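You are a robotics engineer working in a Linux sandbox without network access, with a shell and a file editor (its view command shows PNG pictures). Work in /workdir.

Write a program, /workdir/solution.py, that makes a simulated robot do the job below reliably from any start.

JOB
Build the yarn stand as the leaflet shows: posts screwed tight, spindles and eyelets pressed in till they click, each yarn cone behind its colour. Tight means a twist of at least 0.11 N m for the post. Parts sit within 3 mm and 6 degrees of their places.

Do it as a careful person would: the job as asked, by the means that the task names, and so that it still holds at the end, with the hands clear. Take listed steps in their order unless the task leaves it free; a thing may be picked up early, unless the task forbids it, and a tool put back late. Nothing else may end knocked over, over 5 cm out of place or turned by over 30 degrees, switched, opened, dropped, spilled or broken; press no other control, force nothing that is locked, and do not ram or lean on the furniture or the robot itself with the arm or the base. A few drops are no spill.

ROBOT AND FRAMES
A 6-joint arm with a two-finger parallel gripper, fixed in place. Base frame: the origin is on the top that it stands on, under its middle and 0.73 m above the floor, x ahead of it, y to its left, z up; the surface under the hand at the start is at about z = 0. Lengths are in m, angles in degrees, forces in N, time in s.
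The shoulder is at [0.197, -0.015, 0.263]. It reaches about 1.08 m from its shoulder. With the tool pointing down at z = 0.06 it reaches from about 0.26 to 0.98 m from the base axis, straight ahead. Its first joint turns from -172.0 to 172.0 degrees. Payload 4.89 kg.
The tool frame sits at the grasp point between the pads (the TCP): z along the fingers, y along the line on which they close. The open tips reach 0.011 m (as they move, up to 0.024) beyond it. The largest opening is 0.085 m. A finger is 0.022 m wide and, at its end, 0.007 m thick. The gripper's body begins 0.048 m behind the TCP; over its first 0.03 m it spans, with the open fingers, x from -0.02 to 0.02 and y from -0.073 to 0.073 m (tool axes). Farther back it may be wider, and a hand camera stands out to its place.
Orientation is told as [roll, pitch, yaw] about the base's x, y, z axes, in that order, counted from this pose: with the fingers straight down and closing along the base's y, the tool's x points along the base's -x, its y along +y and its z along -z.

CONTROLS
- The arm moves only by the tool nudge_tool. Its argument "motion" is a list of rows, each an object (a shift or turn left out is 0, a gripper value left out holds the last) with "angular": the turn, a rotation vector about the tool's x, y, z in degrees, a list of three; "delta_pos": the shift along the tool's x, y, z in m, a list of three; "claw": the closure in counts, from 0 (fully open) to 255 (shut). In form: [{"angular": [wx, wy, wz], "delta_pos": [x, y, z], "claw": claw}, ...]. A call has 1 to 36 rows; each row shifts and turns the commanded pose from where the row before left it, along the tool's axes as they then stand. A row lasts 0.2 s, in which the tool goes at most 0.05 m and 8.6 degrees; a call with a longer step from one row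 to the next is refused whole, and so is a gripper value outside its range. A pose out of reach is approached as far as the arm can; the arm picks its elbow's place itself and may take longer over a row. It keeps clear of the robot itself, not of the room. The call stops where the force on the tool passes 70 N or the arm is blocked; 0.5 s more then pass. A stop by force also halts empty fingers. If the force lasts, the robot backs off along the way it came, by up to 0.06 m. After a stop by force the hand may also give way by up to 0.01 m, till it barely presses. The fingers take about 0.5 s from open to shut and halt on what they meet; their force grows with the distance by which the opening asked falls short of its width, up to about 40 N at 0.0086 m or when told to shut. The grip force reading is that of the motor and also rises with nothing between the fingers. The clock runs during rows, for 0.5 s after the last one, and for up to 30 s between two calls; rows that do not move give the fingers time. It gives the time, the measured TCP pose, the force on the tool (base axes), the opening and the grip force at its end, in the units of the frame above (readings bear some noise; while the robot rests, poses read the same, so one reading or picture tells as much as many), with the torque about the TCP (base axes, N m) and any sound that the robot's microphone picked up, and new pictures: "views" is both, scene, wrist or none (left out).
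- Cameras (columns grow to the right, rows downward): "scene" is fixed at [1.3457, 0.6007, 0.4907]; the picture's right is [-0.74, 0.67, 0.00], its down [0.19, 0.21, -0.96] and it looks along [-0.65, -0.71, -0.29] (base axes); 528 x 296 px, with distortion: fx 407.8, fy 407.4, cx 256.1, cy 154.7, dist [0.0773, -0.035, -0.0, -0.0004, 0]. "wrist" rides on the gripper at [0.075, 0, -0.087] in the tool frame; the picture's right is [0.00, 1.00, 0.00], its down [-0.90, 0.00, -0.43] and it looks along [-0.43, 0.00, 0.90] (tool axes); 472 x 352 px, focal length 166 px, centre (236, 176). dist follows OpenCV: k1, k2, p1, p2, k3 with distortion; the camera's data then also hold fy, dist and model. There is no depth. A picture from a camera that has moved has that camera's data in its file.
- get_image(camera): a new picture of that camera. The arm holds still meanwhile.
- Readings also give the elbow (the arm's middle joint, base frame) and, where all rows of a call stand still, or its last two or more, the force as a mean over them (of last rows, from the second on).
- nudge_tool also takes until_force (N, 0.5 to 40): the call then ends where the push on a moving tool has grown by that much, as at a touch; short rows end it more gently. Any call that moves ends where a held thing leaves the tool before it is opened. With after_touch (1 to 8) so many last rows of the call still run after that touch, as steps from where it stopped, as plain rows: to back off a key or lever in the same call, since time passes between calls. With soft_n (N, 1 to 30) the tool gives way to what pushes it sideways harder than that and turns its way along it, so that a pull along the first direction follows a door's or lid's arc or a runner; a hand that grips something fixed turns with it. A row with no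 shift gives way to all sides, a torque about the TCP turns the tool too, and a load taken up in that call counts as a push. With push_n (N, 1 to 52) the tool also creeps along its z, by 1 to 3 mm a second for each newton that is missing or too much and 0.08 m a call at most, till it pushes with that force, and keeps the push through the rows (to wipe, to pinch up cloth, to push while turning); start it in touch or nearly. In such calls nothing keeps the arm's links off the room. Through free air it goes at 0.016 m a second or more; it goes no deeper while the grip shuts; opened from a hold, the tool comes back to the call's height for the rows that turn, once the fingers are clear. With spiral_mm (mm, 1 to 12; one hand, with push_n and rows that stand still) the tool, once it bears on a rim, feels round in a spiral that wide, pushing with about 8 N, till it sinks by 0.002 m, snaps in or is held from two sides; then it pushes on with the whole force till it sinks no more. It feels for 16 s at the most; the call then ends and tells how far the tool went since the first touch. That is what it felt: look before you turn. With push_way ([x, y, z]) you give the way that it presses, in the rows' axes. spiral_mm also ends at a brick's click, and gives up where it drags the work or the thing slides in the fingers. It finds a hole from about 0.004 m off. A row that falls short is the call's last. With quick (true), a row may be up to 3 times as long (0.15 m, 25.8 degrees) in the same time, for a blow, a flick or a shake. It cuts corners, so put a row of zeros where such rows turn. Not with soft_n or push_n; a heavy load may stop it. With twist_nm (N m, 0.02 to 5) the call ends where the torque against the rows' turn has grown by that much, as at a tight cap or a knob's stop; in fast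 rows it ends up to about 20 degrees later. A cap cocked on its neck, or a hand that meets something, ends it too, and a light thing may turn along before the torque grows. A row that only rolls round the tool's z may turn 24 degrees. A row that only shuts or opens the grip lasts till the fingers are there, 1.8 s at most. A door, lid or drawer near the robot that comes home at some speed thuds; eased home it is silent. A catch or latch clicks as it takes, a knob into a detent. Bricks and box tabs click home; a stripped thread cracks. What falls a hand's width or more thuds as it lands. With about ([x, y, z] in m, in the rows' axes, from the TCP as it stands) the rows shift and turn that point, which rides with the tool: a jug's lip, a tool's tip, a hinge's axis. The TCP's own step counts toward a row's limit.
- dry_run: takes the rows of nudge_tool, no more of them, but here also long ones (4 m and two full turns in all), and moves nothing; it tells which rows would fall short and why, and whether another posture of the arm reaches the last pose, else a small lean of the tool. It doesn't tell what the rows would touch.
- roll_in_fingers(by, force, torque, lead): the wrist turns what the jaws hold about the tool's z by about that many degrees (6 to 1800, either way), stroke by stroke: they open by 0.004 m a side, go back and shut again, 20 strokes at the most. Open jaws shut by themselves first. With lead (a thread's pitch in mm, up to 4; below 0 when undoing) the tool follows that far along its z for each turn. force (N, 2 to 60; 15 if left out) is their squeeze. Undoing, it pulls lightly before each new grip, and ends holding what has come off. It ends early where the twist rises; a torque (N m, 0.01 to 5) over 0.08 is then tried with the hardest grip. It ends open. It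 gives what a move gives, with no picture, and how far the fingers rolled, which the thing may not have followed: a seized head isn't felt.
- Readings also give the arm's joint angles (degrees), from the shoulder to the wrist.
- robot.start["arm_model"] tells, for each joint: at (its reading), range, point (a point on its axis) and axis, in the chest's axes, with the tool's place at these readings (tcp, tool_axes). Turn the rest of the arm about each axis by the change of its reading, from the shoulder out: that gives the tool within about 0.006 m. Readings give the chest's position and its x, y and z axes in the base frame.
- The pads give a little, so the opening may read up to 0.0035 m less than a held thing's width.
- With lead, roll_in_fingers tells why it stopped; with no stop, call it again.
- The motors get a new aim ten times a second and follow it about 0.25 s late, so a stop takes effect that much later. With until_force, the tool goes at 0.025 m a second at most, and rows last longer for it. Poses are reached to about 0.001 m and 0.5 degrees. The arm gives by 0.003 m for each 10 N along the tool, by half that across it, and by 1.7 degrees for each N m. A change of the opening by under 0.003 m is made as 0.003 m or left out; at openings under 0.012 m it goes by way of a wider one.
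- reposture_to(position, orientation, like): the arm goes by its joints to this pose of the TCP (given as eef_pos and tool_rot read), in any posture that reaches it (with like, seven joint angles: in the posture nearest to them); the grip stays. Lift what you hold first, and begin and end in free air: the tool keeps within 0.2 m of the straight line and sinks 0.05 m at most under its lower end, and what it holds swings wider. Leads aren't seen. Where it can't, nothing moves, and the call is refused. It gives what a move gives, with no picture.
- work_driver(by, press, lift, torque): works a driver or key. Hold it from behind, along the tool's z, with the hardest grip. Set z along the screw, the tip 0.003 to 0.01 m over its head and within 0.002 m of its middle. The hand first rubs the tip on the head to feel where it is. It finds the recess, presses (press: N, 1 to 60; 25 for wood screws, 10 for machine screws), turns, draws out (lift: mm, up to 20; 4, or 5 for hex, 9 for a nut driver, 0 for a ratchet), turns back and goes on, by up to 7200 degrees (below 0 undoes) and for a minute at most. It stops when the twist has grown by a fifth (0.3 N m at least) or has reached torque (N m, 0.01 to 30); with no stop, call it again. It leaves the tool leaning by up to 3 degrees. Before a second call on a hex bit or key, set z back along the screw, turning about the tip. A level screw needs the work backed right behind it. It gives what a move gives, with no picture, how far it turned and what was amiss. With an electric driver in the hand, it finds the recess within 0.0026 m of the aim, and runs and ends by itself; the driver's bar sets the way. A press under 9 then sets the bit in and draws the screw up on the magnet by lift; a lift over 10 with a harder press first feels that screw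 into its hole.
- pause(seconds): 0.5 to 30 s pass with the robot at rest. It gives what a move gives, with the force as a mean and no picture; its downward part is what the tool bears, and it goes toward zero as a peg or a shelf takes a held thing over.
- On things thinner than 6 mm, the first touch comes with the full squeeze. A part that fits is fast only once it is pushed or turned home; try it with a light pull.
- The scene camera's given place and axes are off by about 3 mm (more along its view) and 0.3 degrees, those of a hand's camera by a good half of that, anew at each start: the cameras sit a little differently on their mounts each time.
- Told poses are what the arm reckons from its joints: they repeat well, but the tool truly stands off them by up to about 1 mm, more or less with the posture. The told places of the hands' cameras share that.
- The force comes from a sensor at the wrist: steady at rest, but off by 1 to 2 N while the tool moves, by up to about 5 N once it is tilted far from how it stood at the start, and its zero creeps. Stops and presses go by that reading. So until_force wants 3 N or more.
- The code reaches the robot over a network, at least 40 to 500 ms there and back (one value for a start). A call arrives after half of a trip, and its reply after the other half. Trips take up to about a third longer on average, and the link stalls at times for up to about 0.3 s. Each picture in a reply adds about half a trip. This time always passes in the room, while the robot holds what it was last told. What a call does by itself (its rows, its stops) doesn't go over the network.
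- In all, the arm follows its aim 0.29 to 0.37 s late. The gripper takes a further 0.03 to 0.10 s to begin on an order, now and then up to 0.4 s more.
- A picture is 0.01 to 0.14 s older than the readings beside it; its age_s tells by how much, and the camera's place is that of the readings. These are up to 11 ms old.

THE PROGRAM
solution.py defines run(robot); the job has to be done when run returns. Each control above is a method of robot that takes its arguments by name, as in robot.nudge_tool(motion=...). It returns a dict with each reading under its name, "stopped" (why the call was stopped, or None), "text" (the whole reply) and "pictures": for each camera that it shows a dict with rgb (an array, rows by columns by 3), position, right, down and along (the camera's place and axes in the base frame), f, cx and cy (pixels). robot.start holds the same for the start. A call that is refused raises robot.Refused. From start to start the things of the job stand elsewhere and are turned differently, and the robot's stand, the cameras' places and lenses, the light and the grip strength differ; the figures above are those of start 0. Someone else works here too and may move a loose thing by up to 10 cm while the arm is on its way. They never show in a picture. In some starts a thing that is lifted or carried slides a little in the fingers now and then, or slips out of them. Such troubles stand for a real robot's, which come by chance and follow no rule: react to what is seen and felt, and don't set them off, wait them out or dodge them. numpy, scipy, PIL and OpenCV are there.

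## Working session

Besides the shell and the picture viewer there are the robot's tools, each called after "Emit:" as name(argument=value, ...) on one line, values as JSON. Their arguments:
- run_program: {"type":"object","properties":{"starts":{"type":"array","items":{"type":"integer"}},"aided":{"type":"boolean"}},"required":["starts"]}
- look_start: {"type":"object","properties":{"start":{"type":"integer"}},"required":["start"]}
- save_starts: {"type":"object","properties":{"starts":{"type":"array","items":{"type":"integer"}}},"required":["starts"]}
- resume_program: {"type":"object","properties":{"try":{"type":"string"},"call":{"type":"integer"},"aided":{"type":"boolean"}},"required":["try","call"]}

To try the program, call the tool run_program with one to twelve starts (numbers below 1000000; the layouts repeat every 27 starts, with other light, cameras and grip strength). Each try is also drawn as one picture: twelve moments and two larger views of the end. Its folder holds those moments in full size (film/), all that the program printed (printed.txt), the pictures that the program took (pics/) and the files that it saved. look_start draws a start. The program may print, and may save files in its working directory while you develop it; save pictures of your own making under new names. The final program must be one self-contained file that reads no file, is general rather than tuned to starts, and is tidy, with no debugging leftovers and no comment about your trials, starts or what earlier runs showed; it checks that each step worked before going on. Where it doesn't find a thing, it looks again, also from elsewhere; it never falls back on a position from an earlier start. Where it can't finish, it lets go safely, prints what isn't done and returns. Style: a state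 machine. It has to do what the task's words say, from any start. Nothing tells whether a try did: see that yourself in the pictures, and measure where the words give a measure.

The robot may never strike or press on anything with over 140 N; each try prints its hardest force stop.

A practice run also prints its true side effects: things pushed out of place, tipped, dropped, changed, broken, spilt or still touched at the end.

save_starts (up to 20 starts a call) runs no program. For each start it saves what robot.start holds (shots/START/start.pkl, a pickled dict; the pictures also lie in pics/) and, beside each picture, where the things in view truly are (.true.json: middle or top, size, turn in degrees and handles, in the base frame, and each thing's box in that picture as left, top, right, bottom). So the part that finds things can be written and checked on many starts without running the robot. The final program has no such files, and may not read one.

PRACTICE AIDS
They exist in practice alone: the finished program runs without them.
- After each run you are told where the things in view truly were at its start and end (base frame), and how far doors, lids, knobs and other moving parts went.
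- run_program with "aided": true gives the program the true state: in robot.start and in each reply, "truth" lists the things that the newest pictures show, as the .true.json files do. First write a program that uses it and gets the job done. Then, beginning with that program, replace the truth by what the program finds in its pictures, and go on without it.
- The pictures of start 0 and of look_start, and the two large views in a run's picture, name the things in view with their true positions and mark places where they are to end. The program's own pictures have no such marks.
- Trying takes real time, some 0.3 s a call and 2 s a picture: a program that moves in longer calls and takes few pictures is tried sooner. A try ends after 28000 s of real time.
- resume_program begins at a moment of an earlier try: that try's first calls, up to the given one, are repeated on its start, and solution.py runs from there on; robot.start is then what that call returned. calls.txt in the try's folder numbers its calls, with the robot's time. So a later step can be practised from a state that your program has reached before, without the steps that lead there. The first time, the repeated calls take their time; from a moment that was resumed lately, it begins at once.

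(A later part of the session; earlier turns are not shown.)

Emit:
run_program(starts=[30,31,32,35,36,39,40,44,45,46,51,53], aided=true)

```text
start 30: the program ran to its end; ended at 923 s after 713 calls; force stops 0; side effects: none; picture: runs/030_start30/film.png
truly, at the start (base frame, m): cone holder middle [0.238, -0.416, 0.019], turned -124.0 degrees; yarn cone middle [0.965, -0.392, 0.051], turned -180.0 degrees; cone holder middle [0.482, -0.137, 0.019], turned 2.0 degrees; yarn cone middle [0.88, -0.292, 0.051], turned -180.0 degrees; cone holder middle [0.377, -0.55, 0.019], turned 106.0 degrees; yarn cone middle [0.88, -0.392, 0.051], turned -180.0 degrees; cone holder middle [0.385, -0.467, 0.027], turned -177.0 degrees; yarn cone middle [0.965, -0.292, 0.051], turned -180.0 degrees; guide bar middle [0.635, -0.207, 0.015], turned -180.0 degrees; post middle [0.79, -0.437, 0.095], turned -180.0 degrees; post middle [0.72, -0.437, 0.095], turned -180.0 degrees; cone spindle middle [0.395, -0.222, 0.057], turned -180.0 degrees; cone spindle middle [0.395, -0.292, 0.057], turned -180.0 degrees; cone spindle middle [0.335, -0.222, 0.057], turned -180.0 degrees; cone spindle middle [0.335, -0.292, 0.057], turned -180.0 degrees; eyelet middle [0.985, -0.21, 0.02], turned -180.0 degrees
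truly, at the end (base frame, m): cone holder middle [0.607, -0.332, 0.049], turned -83.0 degrees; yarn cone middle [0.746, -0.33, 0.081], turned 170.0 degrees; cone holder middle [0.747, -0.33, 0.049], turned -63.0 degrees; yarn cone middle [0.675, -0.331, 0.081], turned -170.0 degrees; cone holder middle [0.676, -0.331, 0.049], turned 145.0 degrees; yarn cone middle [0.607, -0.331, 0.081], turned 170.0 degrees; cone holder middle [0.537, -0.332, 0.049], turned -177.0 degrees; yarn cone middle [0.536, -0.332, 0.081], turned 60.0 degrees; guide bar middle [0.641, -0.331, 0.177], turned -180.0 degrees; post middle [0.473, -0.332, 0.105], turned 178.0 degrees; post middle [0.809, -0.33, 0.105], turned -161.0 degrees; eyelet middle [0.536, -0.332, 0.185], turned 180.0 degrees; eyelet middle [0.606, -0.332, 0.185], turned -180.0 degrees; eyelet middle [0.676, -0.331, 0.185], turned -180.0 degrees; eyelet middle [0.746, -0.331, 0.185], turned -180.0 degrees; stand base middle [0.641, -0.319, 0.019], turned -180.0 degrees
The yarn stand is built.

start 31: the program ran to its end; ended at 1417 s after 963 calls; force stops 2, the hardest at 70 N; side effects: none; picture: runs/030_start31/film.png
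truly, at the start (base frame, m): cone holder middle [0.492, -0.135, 0.024], turned -81.0 degrees; yarn cone middle [0.723, -0.712, 0.051], turned 135.0 degrees; cone holder middle [0.145, -0.45, 0.019], turned -161.0 degrees; yarn cone middle [0.734, -0.581, 0.051], turned 135.0 degrees; cone holder middle [0.346, -0.395, 0.027], turned -63.0 degrees; yarn cone middle [0.663, -0.652, 0.051], turned 135.0 degrees; cone holder middle [0.303, -0.162, 0.027], turned -11.0 degrees; yarn cone middle [0.794, -0.641, 0.051], turned 135.0 degrees; guide bar middle [0.633, -0.342, 0.015], turned 133.0 degrees; post middle [0.568, -0.62, 0.095], turned 135.0 degrees; post middle [0.518, -0.571, 0.095], turned 135.0 degrees; cone spindle middle [0.441, -0.189, 0.057], turned 135.0 degrees; cone spindle middle [0.391, -0.238, 0.057], turned 135.0 degrees; cone spindle middle [0.398, -0.146, 0.057], turned 135.0 degrees; cone spindle middle [0.349, -0.196, 0.057], turned 135.0 degrees; eyelet middle [0.866, -0.598, 0.02], turned 135.0 degrees
truly, at the end (base frame, m): cone holder middle [0.465, -0.364, 0.049], turned -110.0 degrees; yarn cone middle [0.614, -0.511, 0.081], turned 130.0 degrees; cone holder middle [0.515, -0.414, 0.049], turned 88.0 degrees; yarn cone middle [0.565, -0.463, 0.081], turned 140.0 degrees; cone holder middle [0.614, -0.512, 0.049], turned -72.0 degrees; yarn cone middle [0.516, -0.415, 0.081], turned 140.0 degrees; cone holder middle [0.564, -0.463, 0.049], turned 4.0 degrees; yarn cone middle [0.465, -0.363, 0.081], turned -90.0 degrees; guide bar middle [0.539, -0.439, 0.177], turned 135.0 degrees; post middle [0.42, -0.32, 0.105], turned 145.0 degrees; post middle [0.658, -0.557, 0.105], turned 147.0 degrees; eyelet middle [0.464, -0.365,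 0.185], turned -155.0 degrees; eyelet middle [0.514, -0.414, 0.185], turned 40.0 degrees; eyelet middle [0.563, -0.463, 0.185], turned 130.0 degrees; eyelet middle [0.613, -0.513, 0.185], turned 130.0 degrees; stand base middle [0.548, -0.43, 0.019], turned 135.0 degrees
The yarn stand is built.

start 32: the program ran to its end; ended at 1324 s after 837 calls; force stops 0; side effects: none; picture: runs/030_start32/film.png
truly, at the start (base frame, m): cone holder middle [0.29, -0.268, 0.027], turned 78.0 degrees; yarn cone middle [0.965, -0.392, 0.051], turned -180.0 degrees; cone holder middle [0.215, -0.525, 0.019], turned -48.0 degrees; yarn cone middle [0.88, -0.292, 0.051], turned -180.0 degrees; cone holder middle [0.297, -0.543, 0.019], turned 51.0 degrees; yarn cone middle [0.88, -0.392, 0.051], turned -180.0 degrees; cone holder middle [0.314, -0.403, 0.027], turned 111.0 degrees; yarn cone middle [0.965, -0.292, 0.051], turned -180.0 degrees; guide bar middle [0.8, -0.133, 0.012], turned -171.0 degrees; post middle [0.79, -0.437, 0.095], turned -180.0 degrees; post middle [0.72, -0.437, 0.095], turned -180.0 degrees; cone spindle middle [0.395, -0.222, 0.057], turned -180.0 degrees; cone spindle middle [0.395, -0.292, 0.057], turned -180.0 degrees; cone spindle middle [0.335, -0.222, 0.057], turned -180.0 degrees; cone spindle middle [0.335, -0.292, 0.057], turned -180.0 degrees; eyelet middle [0.985, -0.21, 0.02], turned -180.0 degrees
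truly, at the end (base frame, m): cone holder middle [0.535, -0.329, 0.049], turned 117.0 degrees; yarn cone middle [0.744, -0.328, 0.081], turned -160.0 degrees; cone holder middle [0.605, -0.329, 0.049], turned -7.0 degrees; yarn cone middle [0.673, -0.328, 0.081], turned -170.0 degrees; cone holder middle [0.675, -0.328, 0.049], turned 105.0 degrees; yarn cone middle [0.603, -0.329, 0.081], turned 175.0 degrees; cone holder middle [0.745, -0.329, 0.049], turned 141.0 degrees; yarn cone middle [0.536, -0.328, 0.081], turned 60.0 degrees; guide bar middle [0.64, -0.329, 0.177], turned 0.0 degrees; post middle [0.472, -0.329, 0.105], turned 177.0 degrees; post middle [0.808, -0.328, 0.105], turned -163.0 degrees; eyelet middle [0.535, -0.329, 0.185], turned -180.0 degrees; eyelet middle [0.605, -0.329, 0.185], turned -180.0 degrees; eyelet middle [0.675, -0.329, 0.185], turned -180.0 degrees; eyelet middle [0.745, -0.329, 0.185], turned -180.0 degrees; stand base middle [0.64, -0.317, 0.019], turned -180.0 degrees
The yarn stand is built.

start 35: the program ran to its end; ended at 967 s after 668 calls; force stops 0; side effects: none; picture: runs/030_start35/film.png
truly, at the start (base frame, m): cone holder middle [0.409, -0.437, 0.027], turned 19.0 degrees; yarn cone middle [0.915, -0.392, 0.051], turned 180.0 degrees; cone holder middle [0.391, -0.082, 0.019], turned -99.0 degrees; yarn cone middle [0.83, -0.292, 0.051], turned 180.0 degrees; cone holder middle [0.327, -0.535, 0.019], turned -81.0 degrees; yarn cone middle [0.83, -0.392, 0.051], turned 180.0 degrees; cone holder middle [0.502, -0.438, 0.027], turned 47.0 degrees; yarn cone middle [0.915, -0.292, 0.051], turned 180.0 degrees; guide bar middle [0.633, -0.044, 0.007], turned -171.0 degrees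; post middle [0.74, -0.437, 0.095], turned 180.0 degrees; post middle [0.67, -0.437, 0.095], turned 180.0 degrees; cone spindle middle [0.345, -0.222, 0.057], turned 180.0 degrees; cone spindle middle [0.345, -0.292, 0.057], turned 180.0 degrees; cone spindle middle [0.285, -0.222, 0.057], turned 180.0 degrees; cone spindle middle [0.285, -0.292, 0.057], turned 180.0 degrees; eyelet middle [0.935, -0.21, 0.02], turned 180.0 degrees
truly, at the end (base frame, m): cone holder middle [0.486, -0.331, 0.049], turned 19.0 degrees; yarn cone middle [0.697, -0.329, 0.081], turned -159.0 degrees; cone holder middle [0.625, -0.33, 0.049], turned -108.0 degrees; yarn cone middle [0.624, -0.33, 0.081], turned -170.0 degrees; cone holder middle [0.555, -0.331, 0.049], turned -37.0 degrees; yarn cone middle [0.555, -0.331, 0.081], turned 170.0 degrees; cone holder middle [0.696, -0.33, 0.049], turned 74.0 degrees; yarn cone middle [0.485, -0.33, 0.081], turned 120.0 degrees; guide bar middle [0.59, -0.331, 0.177], turned -180.0 degrees; post middle [0.423, -0.331, 0.105], turned 168.0 degrees; post middle [0.759, -0.33, 0.105], turned -163.0 degrees; eyelet middle [0.485, -0.331, 0.185], turned 157.0 degrees; eyelet middle [0.555, -0.331, 0.185], turned -179.0 degrees; eyelet middle [0.625, -0.33, 0.185], turned -180.0 degrees; eyelet middle [0.695, -0.33, 0.185], turned -179.0 degrees; stand base middle [0.59, -0.319, 0.019], turned -180.0 degrees
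The yarn stand is built.

start 36: the program ran to its end; ended at 957 s after 647 calls; force stops 0; side effects: none; picture: runs/030_start36/film.png
truly, at the start (base frame, m): cone holder middle [0.286, -0.381, 0.027], turned -164.0 degrees; yarn cone middle [0.865, -0.342, 0.051], turned -180.0 degrees; cone holder middle [0.102, -0.246, 0.019], turned 67.0 degrees; yarn cone middle [0.78, -0.242, 0.051], turned -180.0 degrees; cone holder middle [0.564, -0.406, 0.027], turned 6.0 degrees; yarn cone middle [0.78, -0.342, 0.051], turned -180.0 degrees; cone holder middle [0.24, -0.491, 0.019], turned -97.0 degrees; yarn cone middle [0.865, -0.242, 0.051], turned -180.0 degrees; guide bar middle [0.513, -0.143, 0.015], turned -12.0 degrees; post middle [0.69, -0.387, 0.095], turned -180.0 degrees; post middle [0.62, -0.387, 0.095], turned -180.0 degrees; cone spindle middle [0.295, -0.172, 0.057], turned -180.0 degrees; cone spindle middle [0.295, -0.242, 0.057], turned -180.0 degrees; cone spindle middle [0.235, -0.172, 0.057], turned -180.0 degrees; cone spindle middle [0.235, -0.242, 0.057], turned -180.0 degrees; eyelet middle [0.885, -0.16, 0.02], turned -180.0 degrees
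truly, at the end (base frame, m): cone holder middle [0.436, -0.28, 0.049], turned -133.0 degrees; yarn cone middle [0.646, -0.279, 0.081], turned -170.0 degrees; cone holder middle [0.506, -0.28, 0.049], turned 155.0 degrees; yarn cone middle [0.577, -0.279, 0.081], turned -138.0 degrees; cone holder middle [0.646, -0.279, 0.049], turned 58.0 degrees; yarn cone middle [0.505, -0.28, 0.081], turned 170.0 degrees; cone holder middle [0.576, -0.28, 0.049], turned -47.0 degrees; yarn cone middle [0.435, -0.279, 0.081], turned 118.0 degrees; guide bar middle [0.541, -0.28, 0.177], turned 0.0 degrees; post middle [0.373, -0.281, 0.105], turned 166.0 degrees; post middle [0.709, -0.279, 0.105], turned -164.0 degrees; eyelet middle [0.436, -0.281, 0.185], turned 158.0 degrees; eyelet middle [0.506, -0.28, 0.185], turned -179.0 degrees; eyelet middle [0.576, -0.28, 0.185], turned -178.0 degrees; eyelet middle [0.646, -0.28, 0.185], turned -180.0 degrees; stand base middle [0.541, -0.268, 0.019], turned -180.0 degrees
The yarn stand is built.

start 39: the program ran to its end; ended at 975 s after 617 calls; force stops 0; side effects: none; picture: runs/030_start39/film.png
truly, at the start (base frame, m): cone holder middle [0.274, -0.497, 0.024], turned -122.0 degrees; yarn cone middle [0.915, -0.392, 0.051], turned 180.0 degrees; cone holder middle [0.204, -0.416, 0.024], turned 63.0 degrees; yarn cone middle [0.83, -0.292, 0.051], turned 180.0 degrees; cone holder middle [0.51, -0.452, 0.027], turned 4.0 degrees; yarn cone middle [0.83, -0.392, 0.051], turned 180.0 degrees; cone holder middle [0.365, -0.448, 0.027], turned 136.0 degrees; yarn cone middle [0.915, -0.292, 0.051], turned 180.0 degrees; guide bar middle [0.585, -0.207, 0.015], turned 180.0 degrees; post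 middle [0.74, -0.437, 0.095], turned 180.0 degrees; post middle [0.67, -0.437, 0.095], turned 180.0 degrees; cone spindle middle [0.345, -0.222, 0.057], turned 180.0 degrees; cone spindle middle [0.345, -0.292, 0.057], turned 180.0 degrees; cone spindle middle [0.285, -0.222, 0.057], turned 180.0 degrees; cone spindle middle [0.285, -0.292, 0.057], turned 180.0 degrees; eyelet middle [0.935, -0.21, 0.02], turned -180.0 degrees
truly, at the end (base frame, m): cone holder middle [0.627, -0.33, 0.049], turned -123.0 degrees; yarn cone middle [0.695, -0.329, 0.081], turned 177.0 degrees; cone holder middle [0.557, -0.331, 0.049], turned 125.0 degrees; yarn cone middle [0.625, -0.33, 0.081], turned -170.0 degrees; cone holder middle [0.696, -0.33, 0.049], turned 24.0 degrees; yarn cone middle [0.557, -0.331, 0.081], turned 171.0 degrees; cone holder middle [0.487, -0.331, 0.049], turned 154.0 degrees; yarn cone middle [0.487, -0.33, 0.081], turned 120.0 degrees; guide bar middle [0.592, -0.331, 0.177], turned -179.0 degrees; post middle [0.424, -0.332, 0.105], turned 167.0 degrees; post middle [0.76, -0.329, 0.105], turned -165.0 degrees; eyelet middle [0.487, -0.332, 0.185], turned 159.0 degrees; eyelet middle [0.557, -0.331, 0.185], turned -180.0 degrees; eyelet middle [0.627, -0.331, 0.185], turned -180.0 degrees; eyelet middle [0.697, -0.33, 0.185], turned 180.0 degrees; stand base middle [0.592, -0.319, 0.019], turned -180.0 degrees
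The yarn stand is built.

start 40: the program ran to its end; ended at 1036 s after 742 calls; force stops 1, the hardest at 70 N; side effects: none; picture: runs/030_start40/film.png
truly, at the start (base frame, m): cone holder middle [0.244, -0.559, 0.019], turned 150.0 degrees; yarn cone middle [0.865, -0.392, 0.051], turned -180.0 degrees; cone holder middle [0.309, -0.434, 0.027], turned 172.0 degrees; yarn cone middle [0.78, -0.292, 0.051], turned -180.0 degrees; cone holder middle [0.384, -0.424, 0.027], turned -130.0 degrees; yarn cone middle [0.78, -0.392, 0.051], turned -180.0 degrees; cone holder middle [0.128, -0.261, 0.019], turned -54.0 degrees; yarn cone middle [0.865, -0.292, 0.051], turned -180.0 degrees; guide bar middle [0.535, -0.207, 0.015], turned -180.0 degrees; post middle [0.69, -0.437, 0.095], turned -180.0 degrees; post middle [0.62, -0.437, 0.095], turned -180.0 degrees; cone spindle middle [0.295, -0.222, 0.057], turned -180.0 degrees; cone spindle middle [0.295, -0.292, 0.057], turned -180.0 degrees; cone spindle middle [0.235, -0.222, 0.057], turned -180.0 degrees; cone spindle middle [0.235, -0.292, 0.057], turned -180.0 degrees; eyelet middle [0.885, -0.21, 0.02], turned -180.0 degrees
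truly, at the end (base frame, m): cone holder middle [0.577, -0.33, 0.049], turned -159.0 degrees; yarn cone middle [0.648, -0.331, 0.081], turned 114.0 degrees; cone holder middle [0.437, -0.331, 0.049], turned -164.0 degrees; yarn cone middle [0.578, -0.329, 0.081], turned 150.0 degrees; cone holder middle [0.647, -0.33, 0.049], turned -126.0 degrees; yarn cone middle [0.507, -0.33, 0.081], turned 170.0 degrees; cone holder middle [0.507, -0.331, 0.049], turned 2.0 degrees; yarn cone middle [0.437, -0.332, 0.081], turned 131.0 degrees; guide bar middle [0.542, -0.33, 0.177], turned -180.0 degrees; post middle [0.374, -0.33, 0.105], turned 164.0 degrees; post middle [0.71, -0.33, 0.105], turned -164.0 degrees; eyelet middle [0.437, -0.33, 0.185], turned 151.0 degrees; eyelet middle [0.507, -0.33, 0.185], turned -180.0 degrees; eyelet middle [0.577, -0.33, 0.185], turned 180.0 degrees; eyelet middle [0.647, -0.33, 0.185], turned -180.0 degrees; stand base middle [0.542, -0.318, 0.019], turned -180.0 degrees
The yarn stand is built.

start 44: the program ran to its end; ended at 1500 s after 989 calls; force stops 0; side effects: none; picture: runs/030_start44/film.png
truly, at the start (base frame, m): cone holder middle [0.665, 0.03, 0.027], turned 125.0 degrees; yarn cone middle [0.853, 0.299, 0.051], turned -135.0 degrees; cone holder middle [0.274, -0.129, 0.023], turned 106.0 degrees; yarn cone middle [0.723, 0.31, 0.051], turned -135.0 degrees; cone holder middle [0.578, -0.292, 0.019], turned 42.0 degrees; yarn cone middle [0.793, 0.239, 0.051], turned -135.0 degrees; cone holder middle [0.357, -0.321, 0.019], turned 80.0 degrees; yarn cone middle [0.783, 0.37, 0.051], turned -135.0 degrees; guide bar middle [0.289, 0.171, 0.007], turned -153.0 degrees; post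 middle [0.762, 0.144, 0.095], turned -135.0 degrees; post middle [0.712, 0.094, 0.095], turned -135.0 degrees; cone spindle middle [0.33, 0.016, 0.057], turned -135.0 degrees; cone spindle middle [0.38, -0.033, 0.057], turned -135.0 degrees; cone spindle middle [0.288, -0.026, 0.057], turned -135.0 degrees; cone spindle middle [0.337, -0.076, 0.057], turned -135.0 degrees; eyelet middle [0.739, 0.442, 0.02], turned -135.0 degrees
truly, at the end (base frame, m): cone holder middle [0.654, 0.187, 0.049], turned 161.0 degrees; yarn cone middle [0.654, 0.187, 0.081], turned -130.0 degrees; cone holder middle [0.507, 0.038, 0.049], turned 108.0 degrees; yarn cone middle [0.605, 0.138, 0.081], turned -170.0 degrees; cone holder middle [0.605, 0.137, 0.049], turned 92.0 degrees; yarn cone middle [0.557, 0.088, 0.081], turned -150.0 degrees; cone holder middle [0.556, 0.088, 0.049], turned -2.0 degrees; yarn cone middle [0.508, 0.039, 0.081], turned 170.0 degrees; guide bar middle [0.581, 0.112, 0.177], turned -135.0 degrees; post middle [0.462, -0.007, 0.105], turned -155.0 degrees; post middle [0.699, 0.231, 0.105], turned -113.0 degrees; eyelet middle [0.507, 0.037, 0.185], turned -159.0 degrees; eyelet middle [0.556, 0.087, 0.185], turned -159.0 degrees; eyelet middle [0.606, 0.137, 0.185], turned -141.0 degrees; eyelet middle [0.655, 0.186, 0.185], turned -141.0 degrees; stand base middle [0.572, 0.121, 0.019], turned -135.0 degrees
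The yarn stand is built.

start 45: the program ran to its end; ended at 1002 s after 653 calls; force stops 0; side effects: none; picture: runs/030_start45/film.png
truly, at the start (base frame, m): cone holder middle [0.481, -0.411, 0.027], turned -167.0 degrees; yarn cone middle [0.965, -0.392, 0.051], turned -180.0 degrees; cone holder middle [0.478, -0.082, 0.019], turned -5.0 degrees; yarn cone middle [0.88, -0.292, 0.051], turned -180.0 degrees; cone holder middle [0.383, -0.35, 0.027], turned -128.0 degrees; yarn cone middle [0.88, -0.392, 0.051], turned -180.0 degrees; cone holder middle [0.277, -0.304, 0.027], turned 157.0 degrees; yarn cone middle [0.965, -0.292, 0.051], turned -180.0 degrees; guide bar middle [0.635, -0.207, 0.015], turned -180.0 degrees; post middle [0.79, -0.437, 0.095], turned -180.0 degrees; post middle [0.72, -0.437, 0.095], turned -180.0 degrees; cone spindle middle [0.395, -0.222, 0.057], turned -180.0 degrees; cone spindle middle [0.395, -0.292, 0.057], turned -180.0 degrees; cone spindle middle [0.335, -0.222, 0.057], turned -180.0 degrees; cone spindle middle [0.335, -0.292, 0.057], turned -180.0 degrees; eyelet middle [0.985, -0.21, 0.02], turned -180.0 degrees
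truly, at the end (base frame, m): cone holder middle [0.745, -0.33, 0.049], turned -139.0 degrees; yarn cone middle [0.744, -0.33, 0.081], turned 170.0 degrees; cone holder middle [0.676, -0.33, 0.049], turned -16.0 degrees; yarn cone middle [0.675, -0.329, 0.081], turned -170.0 degrees; cone holder middle [0.536, -0.329, 0.049], turned -148.0 degrees; yarn cone middle [0.605, -0.329, 0.081], turned 170.0 degrees; cone holder middle [0.605, -0.329, 0.049], turned -173.0 degrees; yarn cone middle [0.537, -0.329, 0.081], turned 60.0 degrees; guide bar middle [0.641, -0.329, 0.177], turned 180.0 degrees; post middle [0.473, -0.33, 0.105], turned 178.0 degrees; post middle [0.809, -0.33, 0.105], turned -164.0 degrees; eyelet middle [0.536, -0.329, 0.185], turned 179.0 degrees; eyelet middle [0.606, -0.329, 0.185], turned -167.0 degrees; eyelet middle [0.676, -0.33, 0.185], turned 180.0 degrees; eyelet middle [0.746, -0.33, 0.185], turned -180.0 degrees; stand base middle [0.641, -0.318, 0.019], turned 180.0 degrees
The yarn stand is built.

start 46: the program ran to its end; ended at 944 s after 689 calls; force stops 0; side effects: none; picture: runs/030_start46/film.png
truly, at the start (base frame, m): cone holder middle [0.268, -0.539, 0.019], turned -37.0 degrees; yarn cone middle [0.915, -0.392, 0.051], turned -180.0 degrees; cone holder middle [0.181, -0.263, 0.019], turned 176.0 degrees; yarn cone middle [0.83, -0.292, 0.051], turned -180.0 degrees; cone holder middle [0.178, -0.408, 0.019], turned -26.0 degrees; yarn cone middle [0.83, -0.392, 0.051], turned -180.0 degrees; cone holder middle [0.329, -0.151, 0.024], turned -111.0 degrees; yarn cone middle [0.915, -0.292, 0.051], turned -180.0 degrees; guide bar middle [0.585, -0.207, 0.015], turned -180.0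 degrees; post middle [0.74, -0.437, 0.095], turned -180.0 degrees; post middle [0.67, -0.437, 0.095], turned -180.0 degrees; cone spindle middle [0.345, -0.222, 0.057], turned -180.0 degrees; cone spindle middle [0.345, -0.292, 0.057], turned -180.0 degrees; cone spindle middle [0.285, -0.222, 0.057], turned -180.0 degrees; cone spindle middle [0.285, -0.292, 0.057], turned -180.0 degrees; eyelet middle [0.935, -0.21, 0.02], turned -180.0 degrees
truly, at the end (base frame, m): cone holder middle [0.487, -0.331, 0.049], turned -46.0 degrees; yarn cone middle [0.698, -0.331, 0.081], turned 9.0 degrees; cone holder middle [0.627, -0.33, 0.049], turned -128.0 degrees; yarn cone middle [0.628, -0.329, 0.081], turned -156.0 degrees; cone holder middle [0.557, -0.331, 0.049], turned 24.0 degrees; yarn cone middle [0.556, -0.33, 0.081], turned 170.0 degrees; cone holder middle [0.697, -0.331, 0.049], turned 90.0 degrees; yarn cone middle [0.487, -0.33, 0.081], turned 120.0 degrees; guide bar middle [0.592, -0.331, 0.177], turned -180.0 degrees; post middle [0.424, -0.331, 0.105], turned 166.0 degrees; post middle [0.76, -0.33, 0.105], turned -164.0 degrees; eyelet middle [0.487, -0.331, 0.185], turned 159.0 degrees; eyelet middle [0.557, -0.331, 0.185], turned -179.0 degrees; eyelet middle [0.627, -0.331, 0.185], turned -179.0 degrees; eyelet middle [0.697, -0.33, 0.185], turned -158.0 degrees; stand base middle [0.592, -0.319, 0.019], turned -180.0 degrees
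The yarn stand is built.

start 51: the program ran to its end; ended at 889 s after 652 calls; force stops 0; side effects: none; picture: runs/030_start51/film.png
truly, at the start (base frame, m): cone holder middle [0.497, -0.44, 0.027], turned -144.0 degrees; yarn cone middle [0.965, -0.392, 0.051], turned -180.0 degrees; cone holder middle [0.282, -0.413, 0.027], turned 9.0 degrees; yarn cone middle [0.88, -0.292, 0.051], turned -180.0 degrees; cone holder middle [0.36, -0.59, 0.019], turned -174.0 degrees; yarn cone middle [0.88, -0.392, 0.051], turned -180.0 degrees; cone holder middle [0.228, -0.55, 0.019], turned 26.0 degrees; yarn cone middle [0.965, -0.292, 0.051], turned -180.0 degrees; guide bar middle [0.635, -0.207, 0.015], turned -180.0 degrees; post middle [0.79, -0.437, 0.095], turned -180.0 degrees; post middle [0.72, -0.437, 0.095], turned -180.0 degrees; cone spindle middle [0.395, -0.222, 0.057], turned -180.0 degrees; cone spindle middle [0.395, -0.292, 0.057], turned -180.0 degrees; cone spindle middle [0.335, -0.222, 0.057], turned -180.0 degrees; cone spindle middle [0.335, -0.292, 0.057], turned -180.0 degrees; eyelet middle [0.985, -0.21, 0.02], turned -180.0 degrees
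truly, at the end (base frame, m): cone holder middle [0.745, -0.33, 0.049], turned -145.0 degrees; yarn cone middle [0.745, -0.329, 0.081], turned -160.0 degrees; cone holder middle [0.535, -0.331, 0.049], turned 17.0 degrees; yarn cone middle [0.673, -0.33, 0.081], turned -170.0 degrees; cone holder middle [0.674, -0.33, 0.049], turned -156.0 degrees; yarn cone middle [0.603, -0.331, 0.081], turned 178.0 degrees; cone holder middle [0.604, -0.331, 0.049], turned 55.0 degrees; yarn cone middle [0.536, -0.33, 0.081], turned 60.0 degrees; guide bar middle [0.639, -0.331, 0.177], turned -180.0 degrees; post middle [0.472, -0.331, 0.105], turned 175.0 degrees; post middle [0.808, -0.33, 0.105], turned -162.0 degrees; eyelet middle [0.534, -0.331, 0.185], turned -180.0 degrees; eyelet middle [0.604, -0.331, 0.185], turned -180.0 degrees; eyelet middle [0.674, -0.331, 0.185], turned -179.0 degrees; eyelet middle [0.744, -0.33, 0.185], turned -180.0 degrees; stand base middle [0.64, -0.318, 0.019], turned -180.0 degrees
The yarn stand is built.

start 53: the program ran to its end; ended at 842 s after 636 calls; force stops 0; side effects: none; picture: runs/030_start53/film.png
truly, at the start (base frame, m): cone holder middle [0.538, -0.379, 0.027], turned 80.0 degrees; yarn cone middle [0.98, -0.325, 0.051], turned -101.0 degrees; cone holder middle [0.192, -0.348, 0.019], turned -82.0 degrees; yarn cone middle [0.88, -0.242, 0.051], turned -180.0 degrees; cone holder middle [0.499, -0.026, 0.019], turned 174.0 degrees; yarn cone middle [0.88, -0.342, 0.051], turned -180.0 degrees; cone holder middle [0.181, -0.195, 0.019], turned -19.0 degrees; yarn cone middle [0.965, -0.242, 0.051], turned -180.0 degrees; guide bar middle [0.635, -0.157, 0.015], turned -180.0 degrees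; post middle [0.79, -0.387, 0.095], turned -180.0 degrees; post middle [0.72, -0.387, 0.095], turned -180.0 degrees; cone spindle middle [0.395, -0.172, 0.057], turned -180.0 degrees; cone spindle middle [0.395, -0.242, 0.057], turned -180.0 degrees; cone spindle middle [0.335, -0.172, 0.057], turned -180.0 degrees; cone spindle middle [0.335, -0.242, 0.057], turned -180.0 degrees; eyelet middle [0.985, -0.16, 0.02], turned -180.0 degrees
truly, at the end (base frame, m): cone holder middle [0.747, -0.28, 0.049], turned 73.0 degrees; yarn cone middle [0.748, -0.28, 0.081], turned -91.0 degrees; cone holder middle [0.677, -0.28, 0.049], turned -19.0 degrees; yarn cone middle [0.676, -0.279, 0.081], turned -170.0 degrees; cone holder middle [0.537, -0.28, 0.049], turned 154.0 degrees; yarn cone middle [0.607, -0.28, 0.081], turned 170.0 degrees; cone holder middle [0.607, -0.28, 0.049], turned 22.0 degrees; yarn cone middle [0.538, -0.281, 0.081], turned 80.0 degrees; guide bar middle [0.642, -0.281, 0.177], turned -180.0 degrees; post middle [0.474, -0.281, 0.105], turned 172.0 degrees; post middle [0.81, -0.28, 0.105], turned -163.0 degrees; eyelet middle [0.537, -0.281, 0.185], turned 180.0 degrees; eyelet middle [0.607, -0.281, 0.185], turned -180.0 degrees; eyelet middle [0.677, -0.28, 0.185], turned -180.0 degrees; eyelet middle [0.747, -0.28, 0.185], turned -180.0 degrees; stand base middle [0.642, -0.268, 0.019], turned -180.0 degrees
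The yarn stand is built.
```

```bash
cd /workdir; ls; ls runs | tail -20; wc -l dev/src/*.py; for s in 31 40; do echo == $s; grep -nE "dry run|ERROR|TROUBLE|No click|short|force" runs/030_start$s/log.txt | head -30; done
```

```text
dev
pics
runs
shots
solution.py
start0
025_start1
025_start13
025_start3
025_start9
026_start13
027_start13
028_start13
029_start13
030_start30
030_start31
030_start32
030_start35
030_start36
030_start39
030_start40
030_start44
030_start45
030_start46
030_start51
030_start53
   131 dev/src/a_geometry.py
   188 dev/src/b_shapes.py
   279 dev/src/c_vision.py
   186 dev/src/d_search.py
   177 dev/src/d_strays.py
   171 dev/src/e_arm.py
   477 dev/src/f_plan.py
   338 dev/src/g_bench.py
   684 dev/src/h_job.py
    56 dev/src/z_debug.py
  2687 total
== 31
639:   TROUBLE the fingers did not close on the eyelet
657:   TROUBLE the fingers did not close on the eyelet
677:   TROUBLE the fingers did not close on the eyelet
697:   TROUBLE the fingers did not close on the eyelet
717:   TROUBLE the fingers did not close on the eyelet
737:   TROUBLE the fingers did not close on the eyelet
756:   ! 1089.6 None stopped in row 1: the force on the tool passed its limit at 70 N (the readings are from after the stop); the commanded pose is now the measured one
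758:   TROUBLE the fingers did not close on the eyelet
805:   ! 1248.5 None stopped in row 1: the force on the tool passed its limit at 70 N (the readings are from after the stop); the commanded pose is now the measured one
842:   TROUBLE the eyelet is not at its place
871:   ! 1376.8 None row 3 (row 3: joint 3 at its end (1 is at the shoulder); short by 0.006 m and 0.0 degrees)
872:   TROUBLE the fingers met something on their way down
884:   ! 1390.1 None row 1 (row 1: joint 3 at its end (1 is at the shoulder); short by 0.003 m and 0.0 degrees)
== 40
377:   ! 593.4 None stopped in row 4: the force on the tool passed its limit at 70 N (the readings are from after the stop); the commanded pose is now the measured one
```

```bash
cd /workdir; cat dev/lg.sh; cat dev/build.py; python dev/lint.py | grep -E "UNDEF|long|globals"
```

```text
#!/bin/bash
# lg.sh run from_time to_time
awk -v a=$2 -v b=$3 '/^ *[0-9]+\.[0-9] [A-Z]/{t=$1} t>=a && t<=b' runs/$1/log.txt | grep -vE "line up|probe|press [0-9]|base base|hand |route|RETRY|NEXT_STEP|placing value|grasp miss|lowered|turned |INSERT|LOWER|CARRY" | awk '/ examine /{if(++k%3!=0)next} {print}' | sed -e 's/\[0. 0. 0. 0. 0. 0.\] //; s/ from the middle of the base//' | uniq | cut -c1-${4:-135}
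import glob,sys
def source(final=False):
    text=''.join(open(f).read() for f in sorted(glob.glob('/workdir/dev/src/*.py')))
    if final: text=''.join(l for l in text.splitlines(True) if not l.rstrip().endswith('# DBG'))
    return text.rstrip()+'\n'
if __name__=='__main__':
    open('/workdir/solution.py','w').write(source('--final' in sys.argv))
unused globals ['run']
long lines [(848, 121), (1585, 120), (1592, 120)]
```

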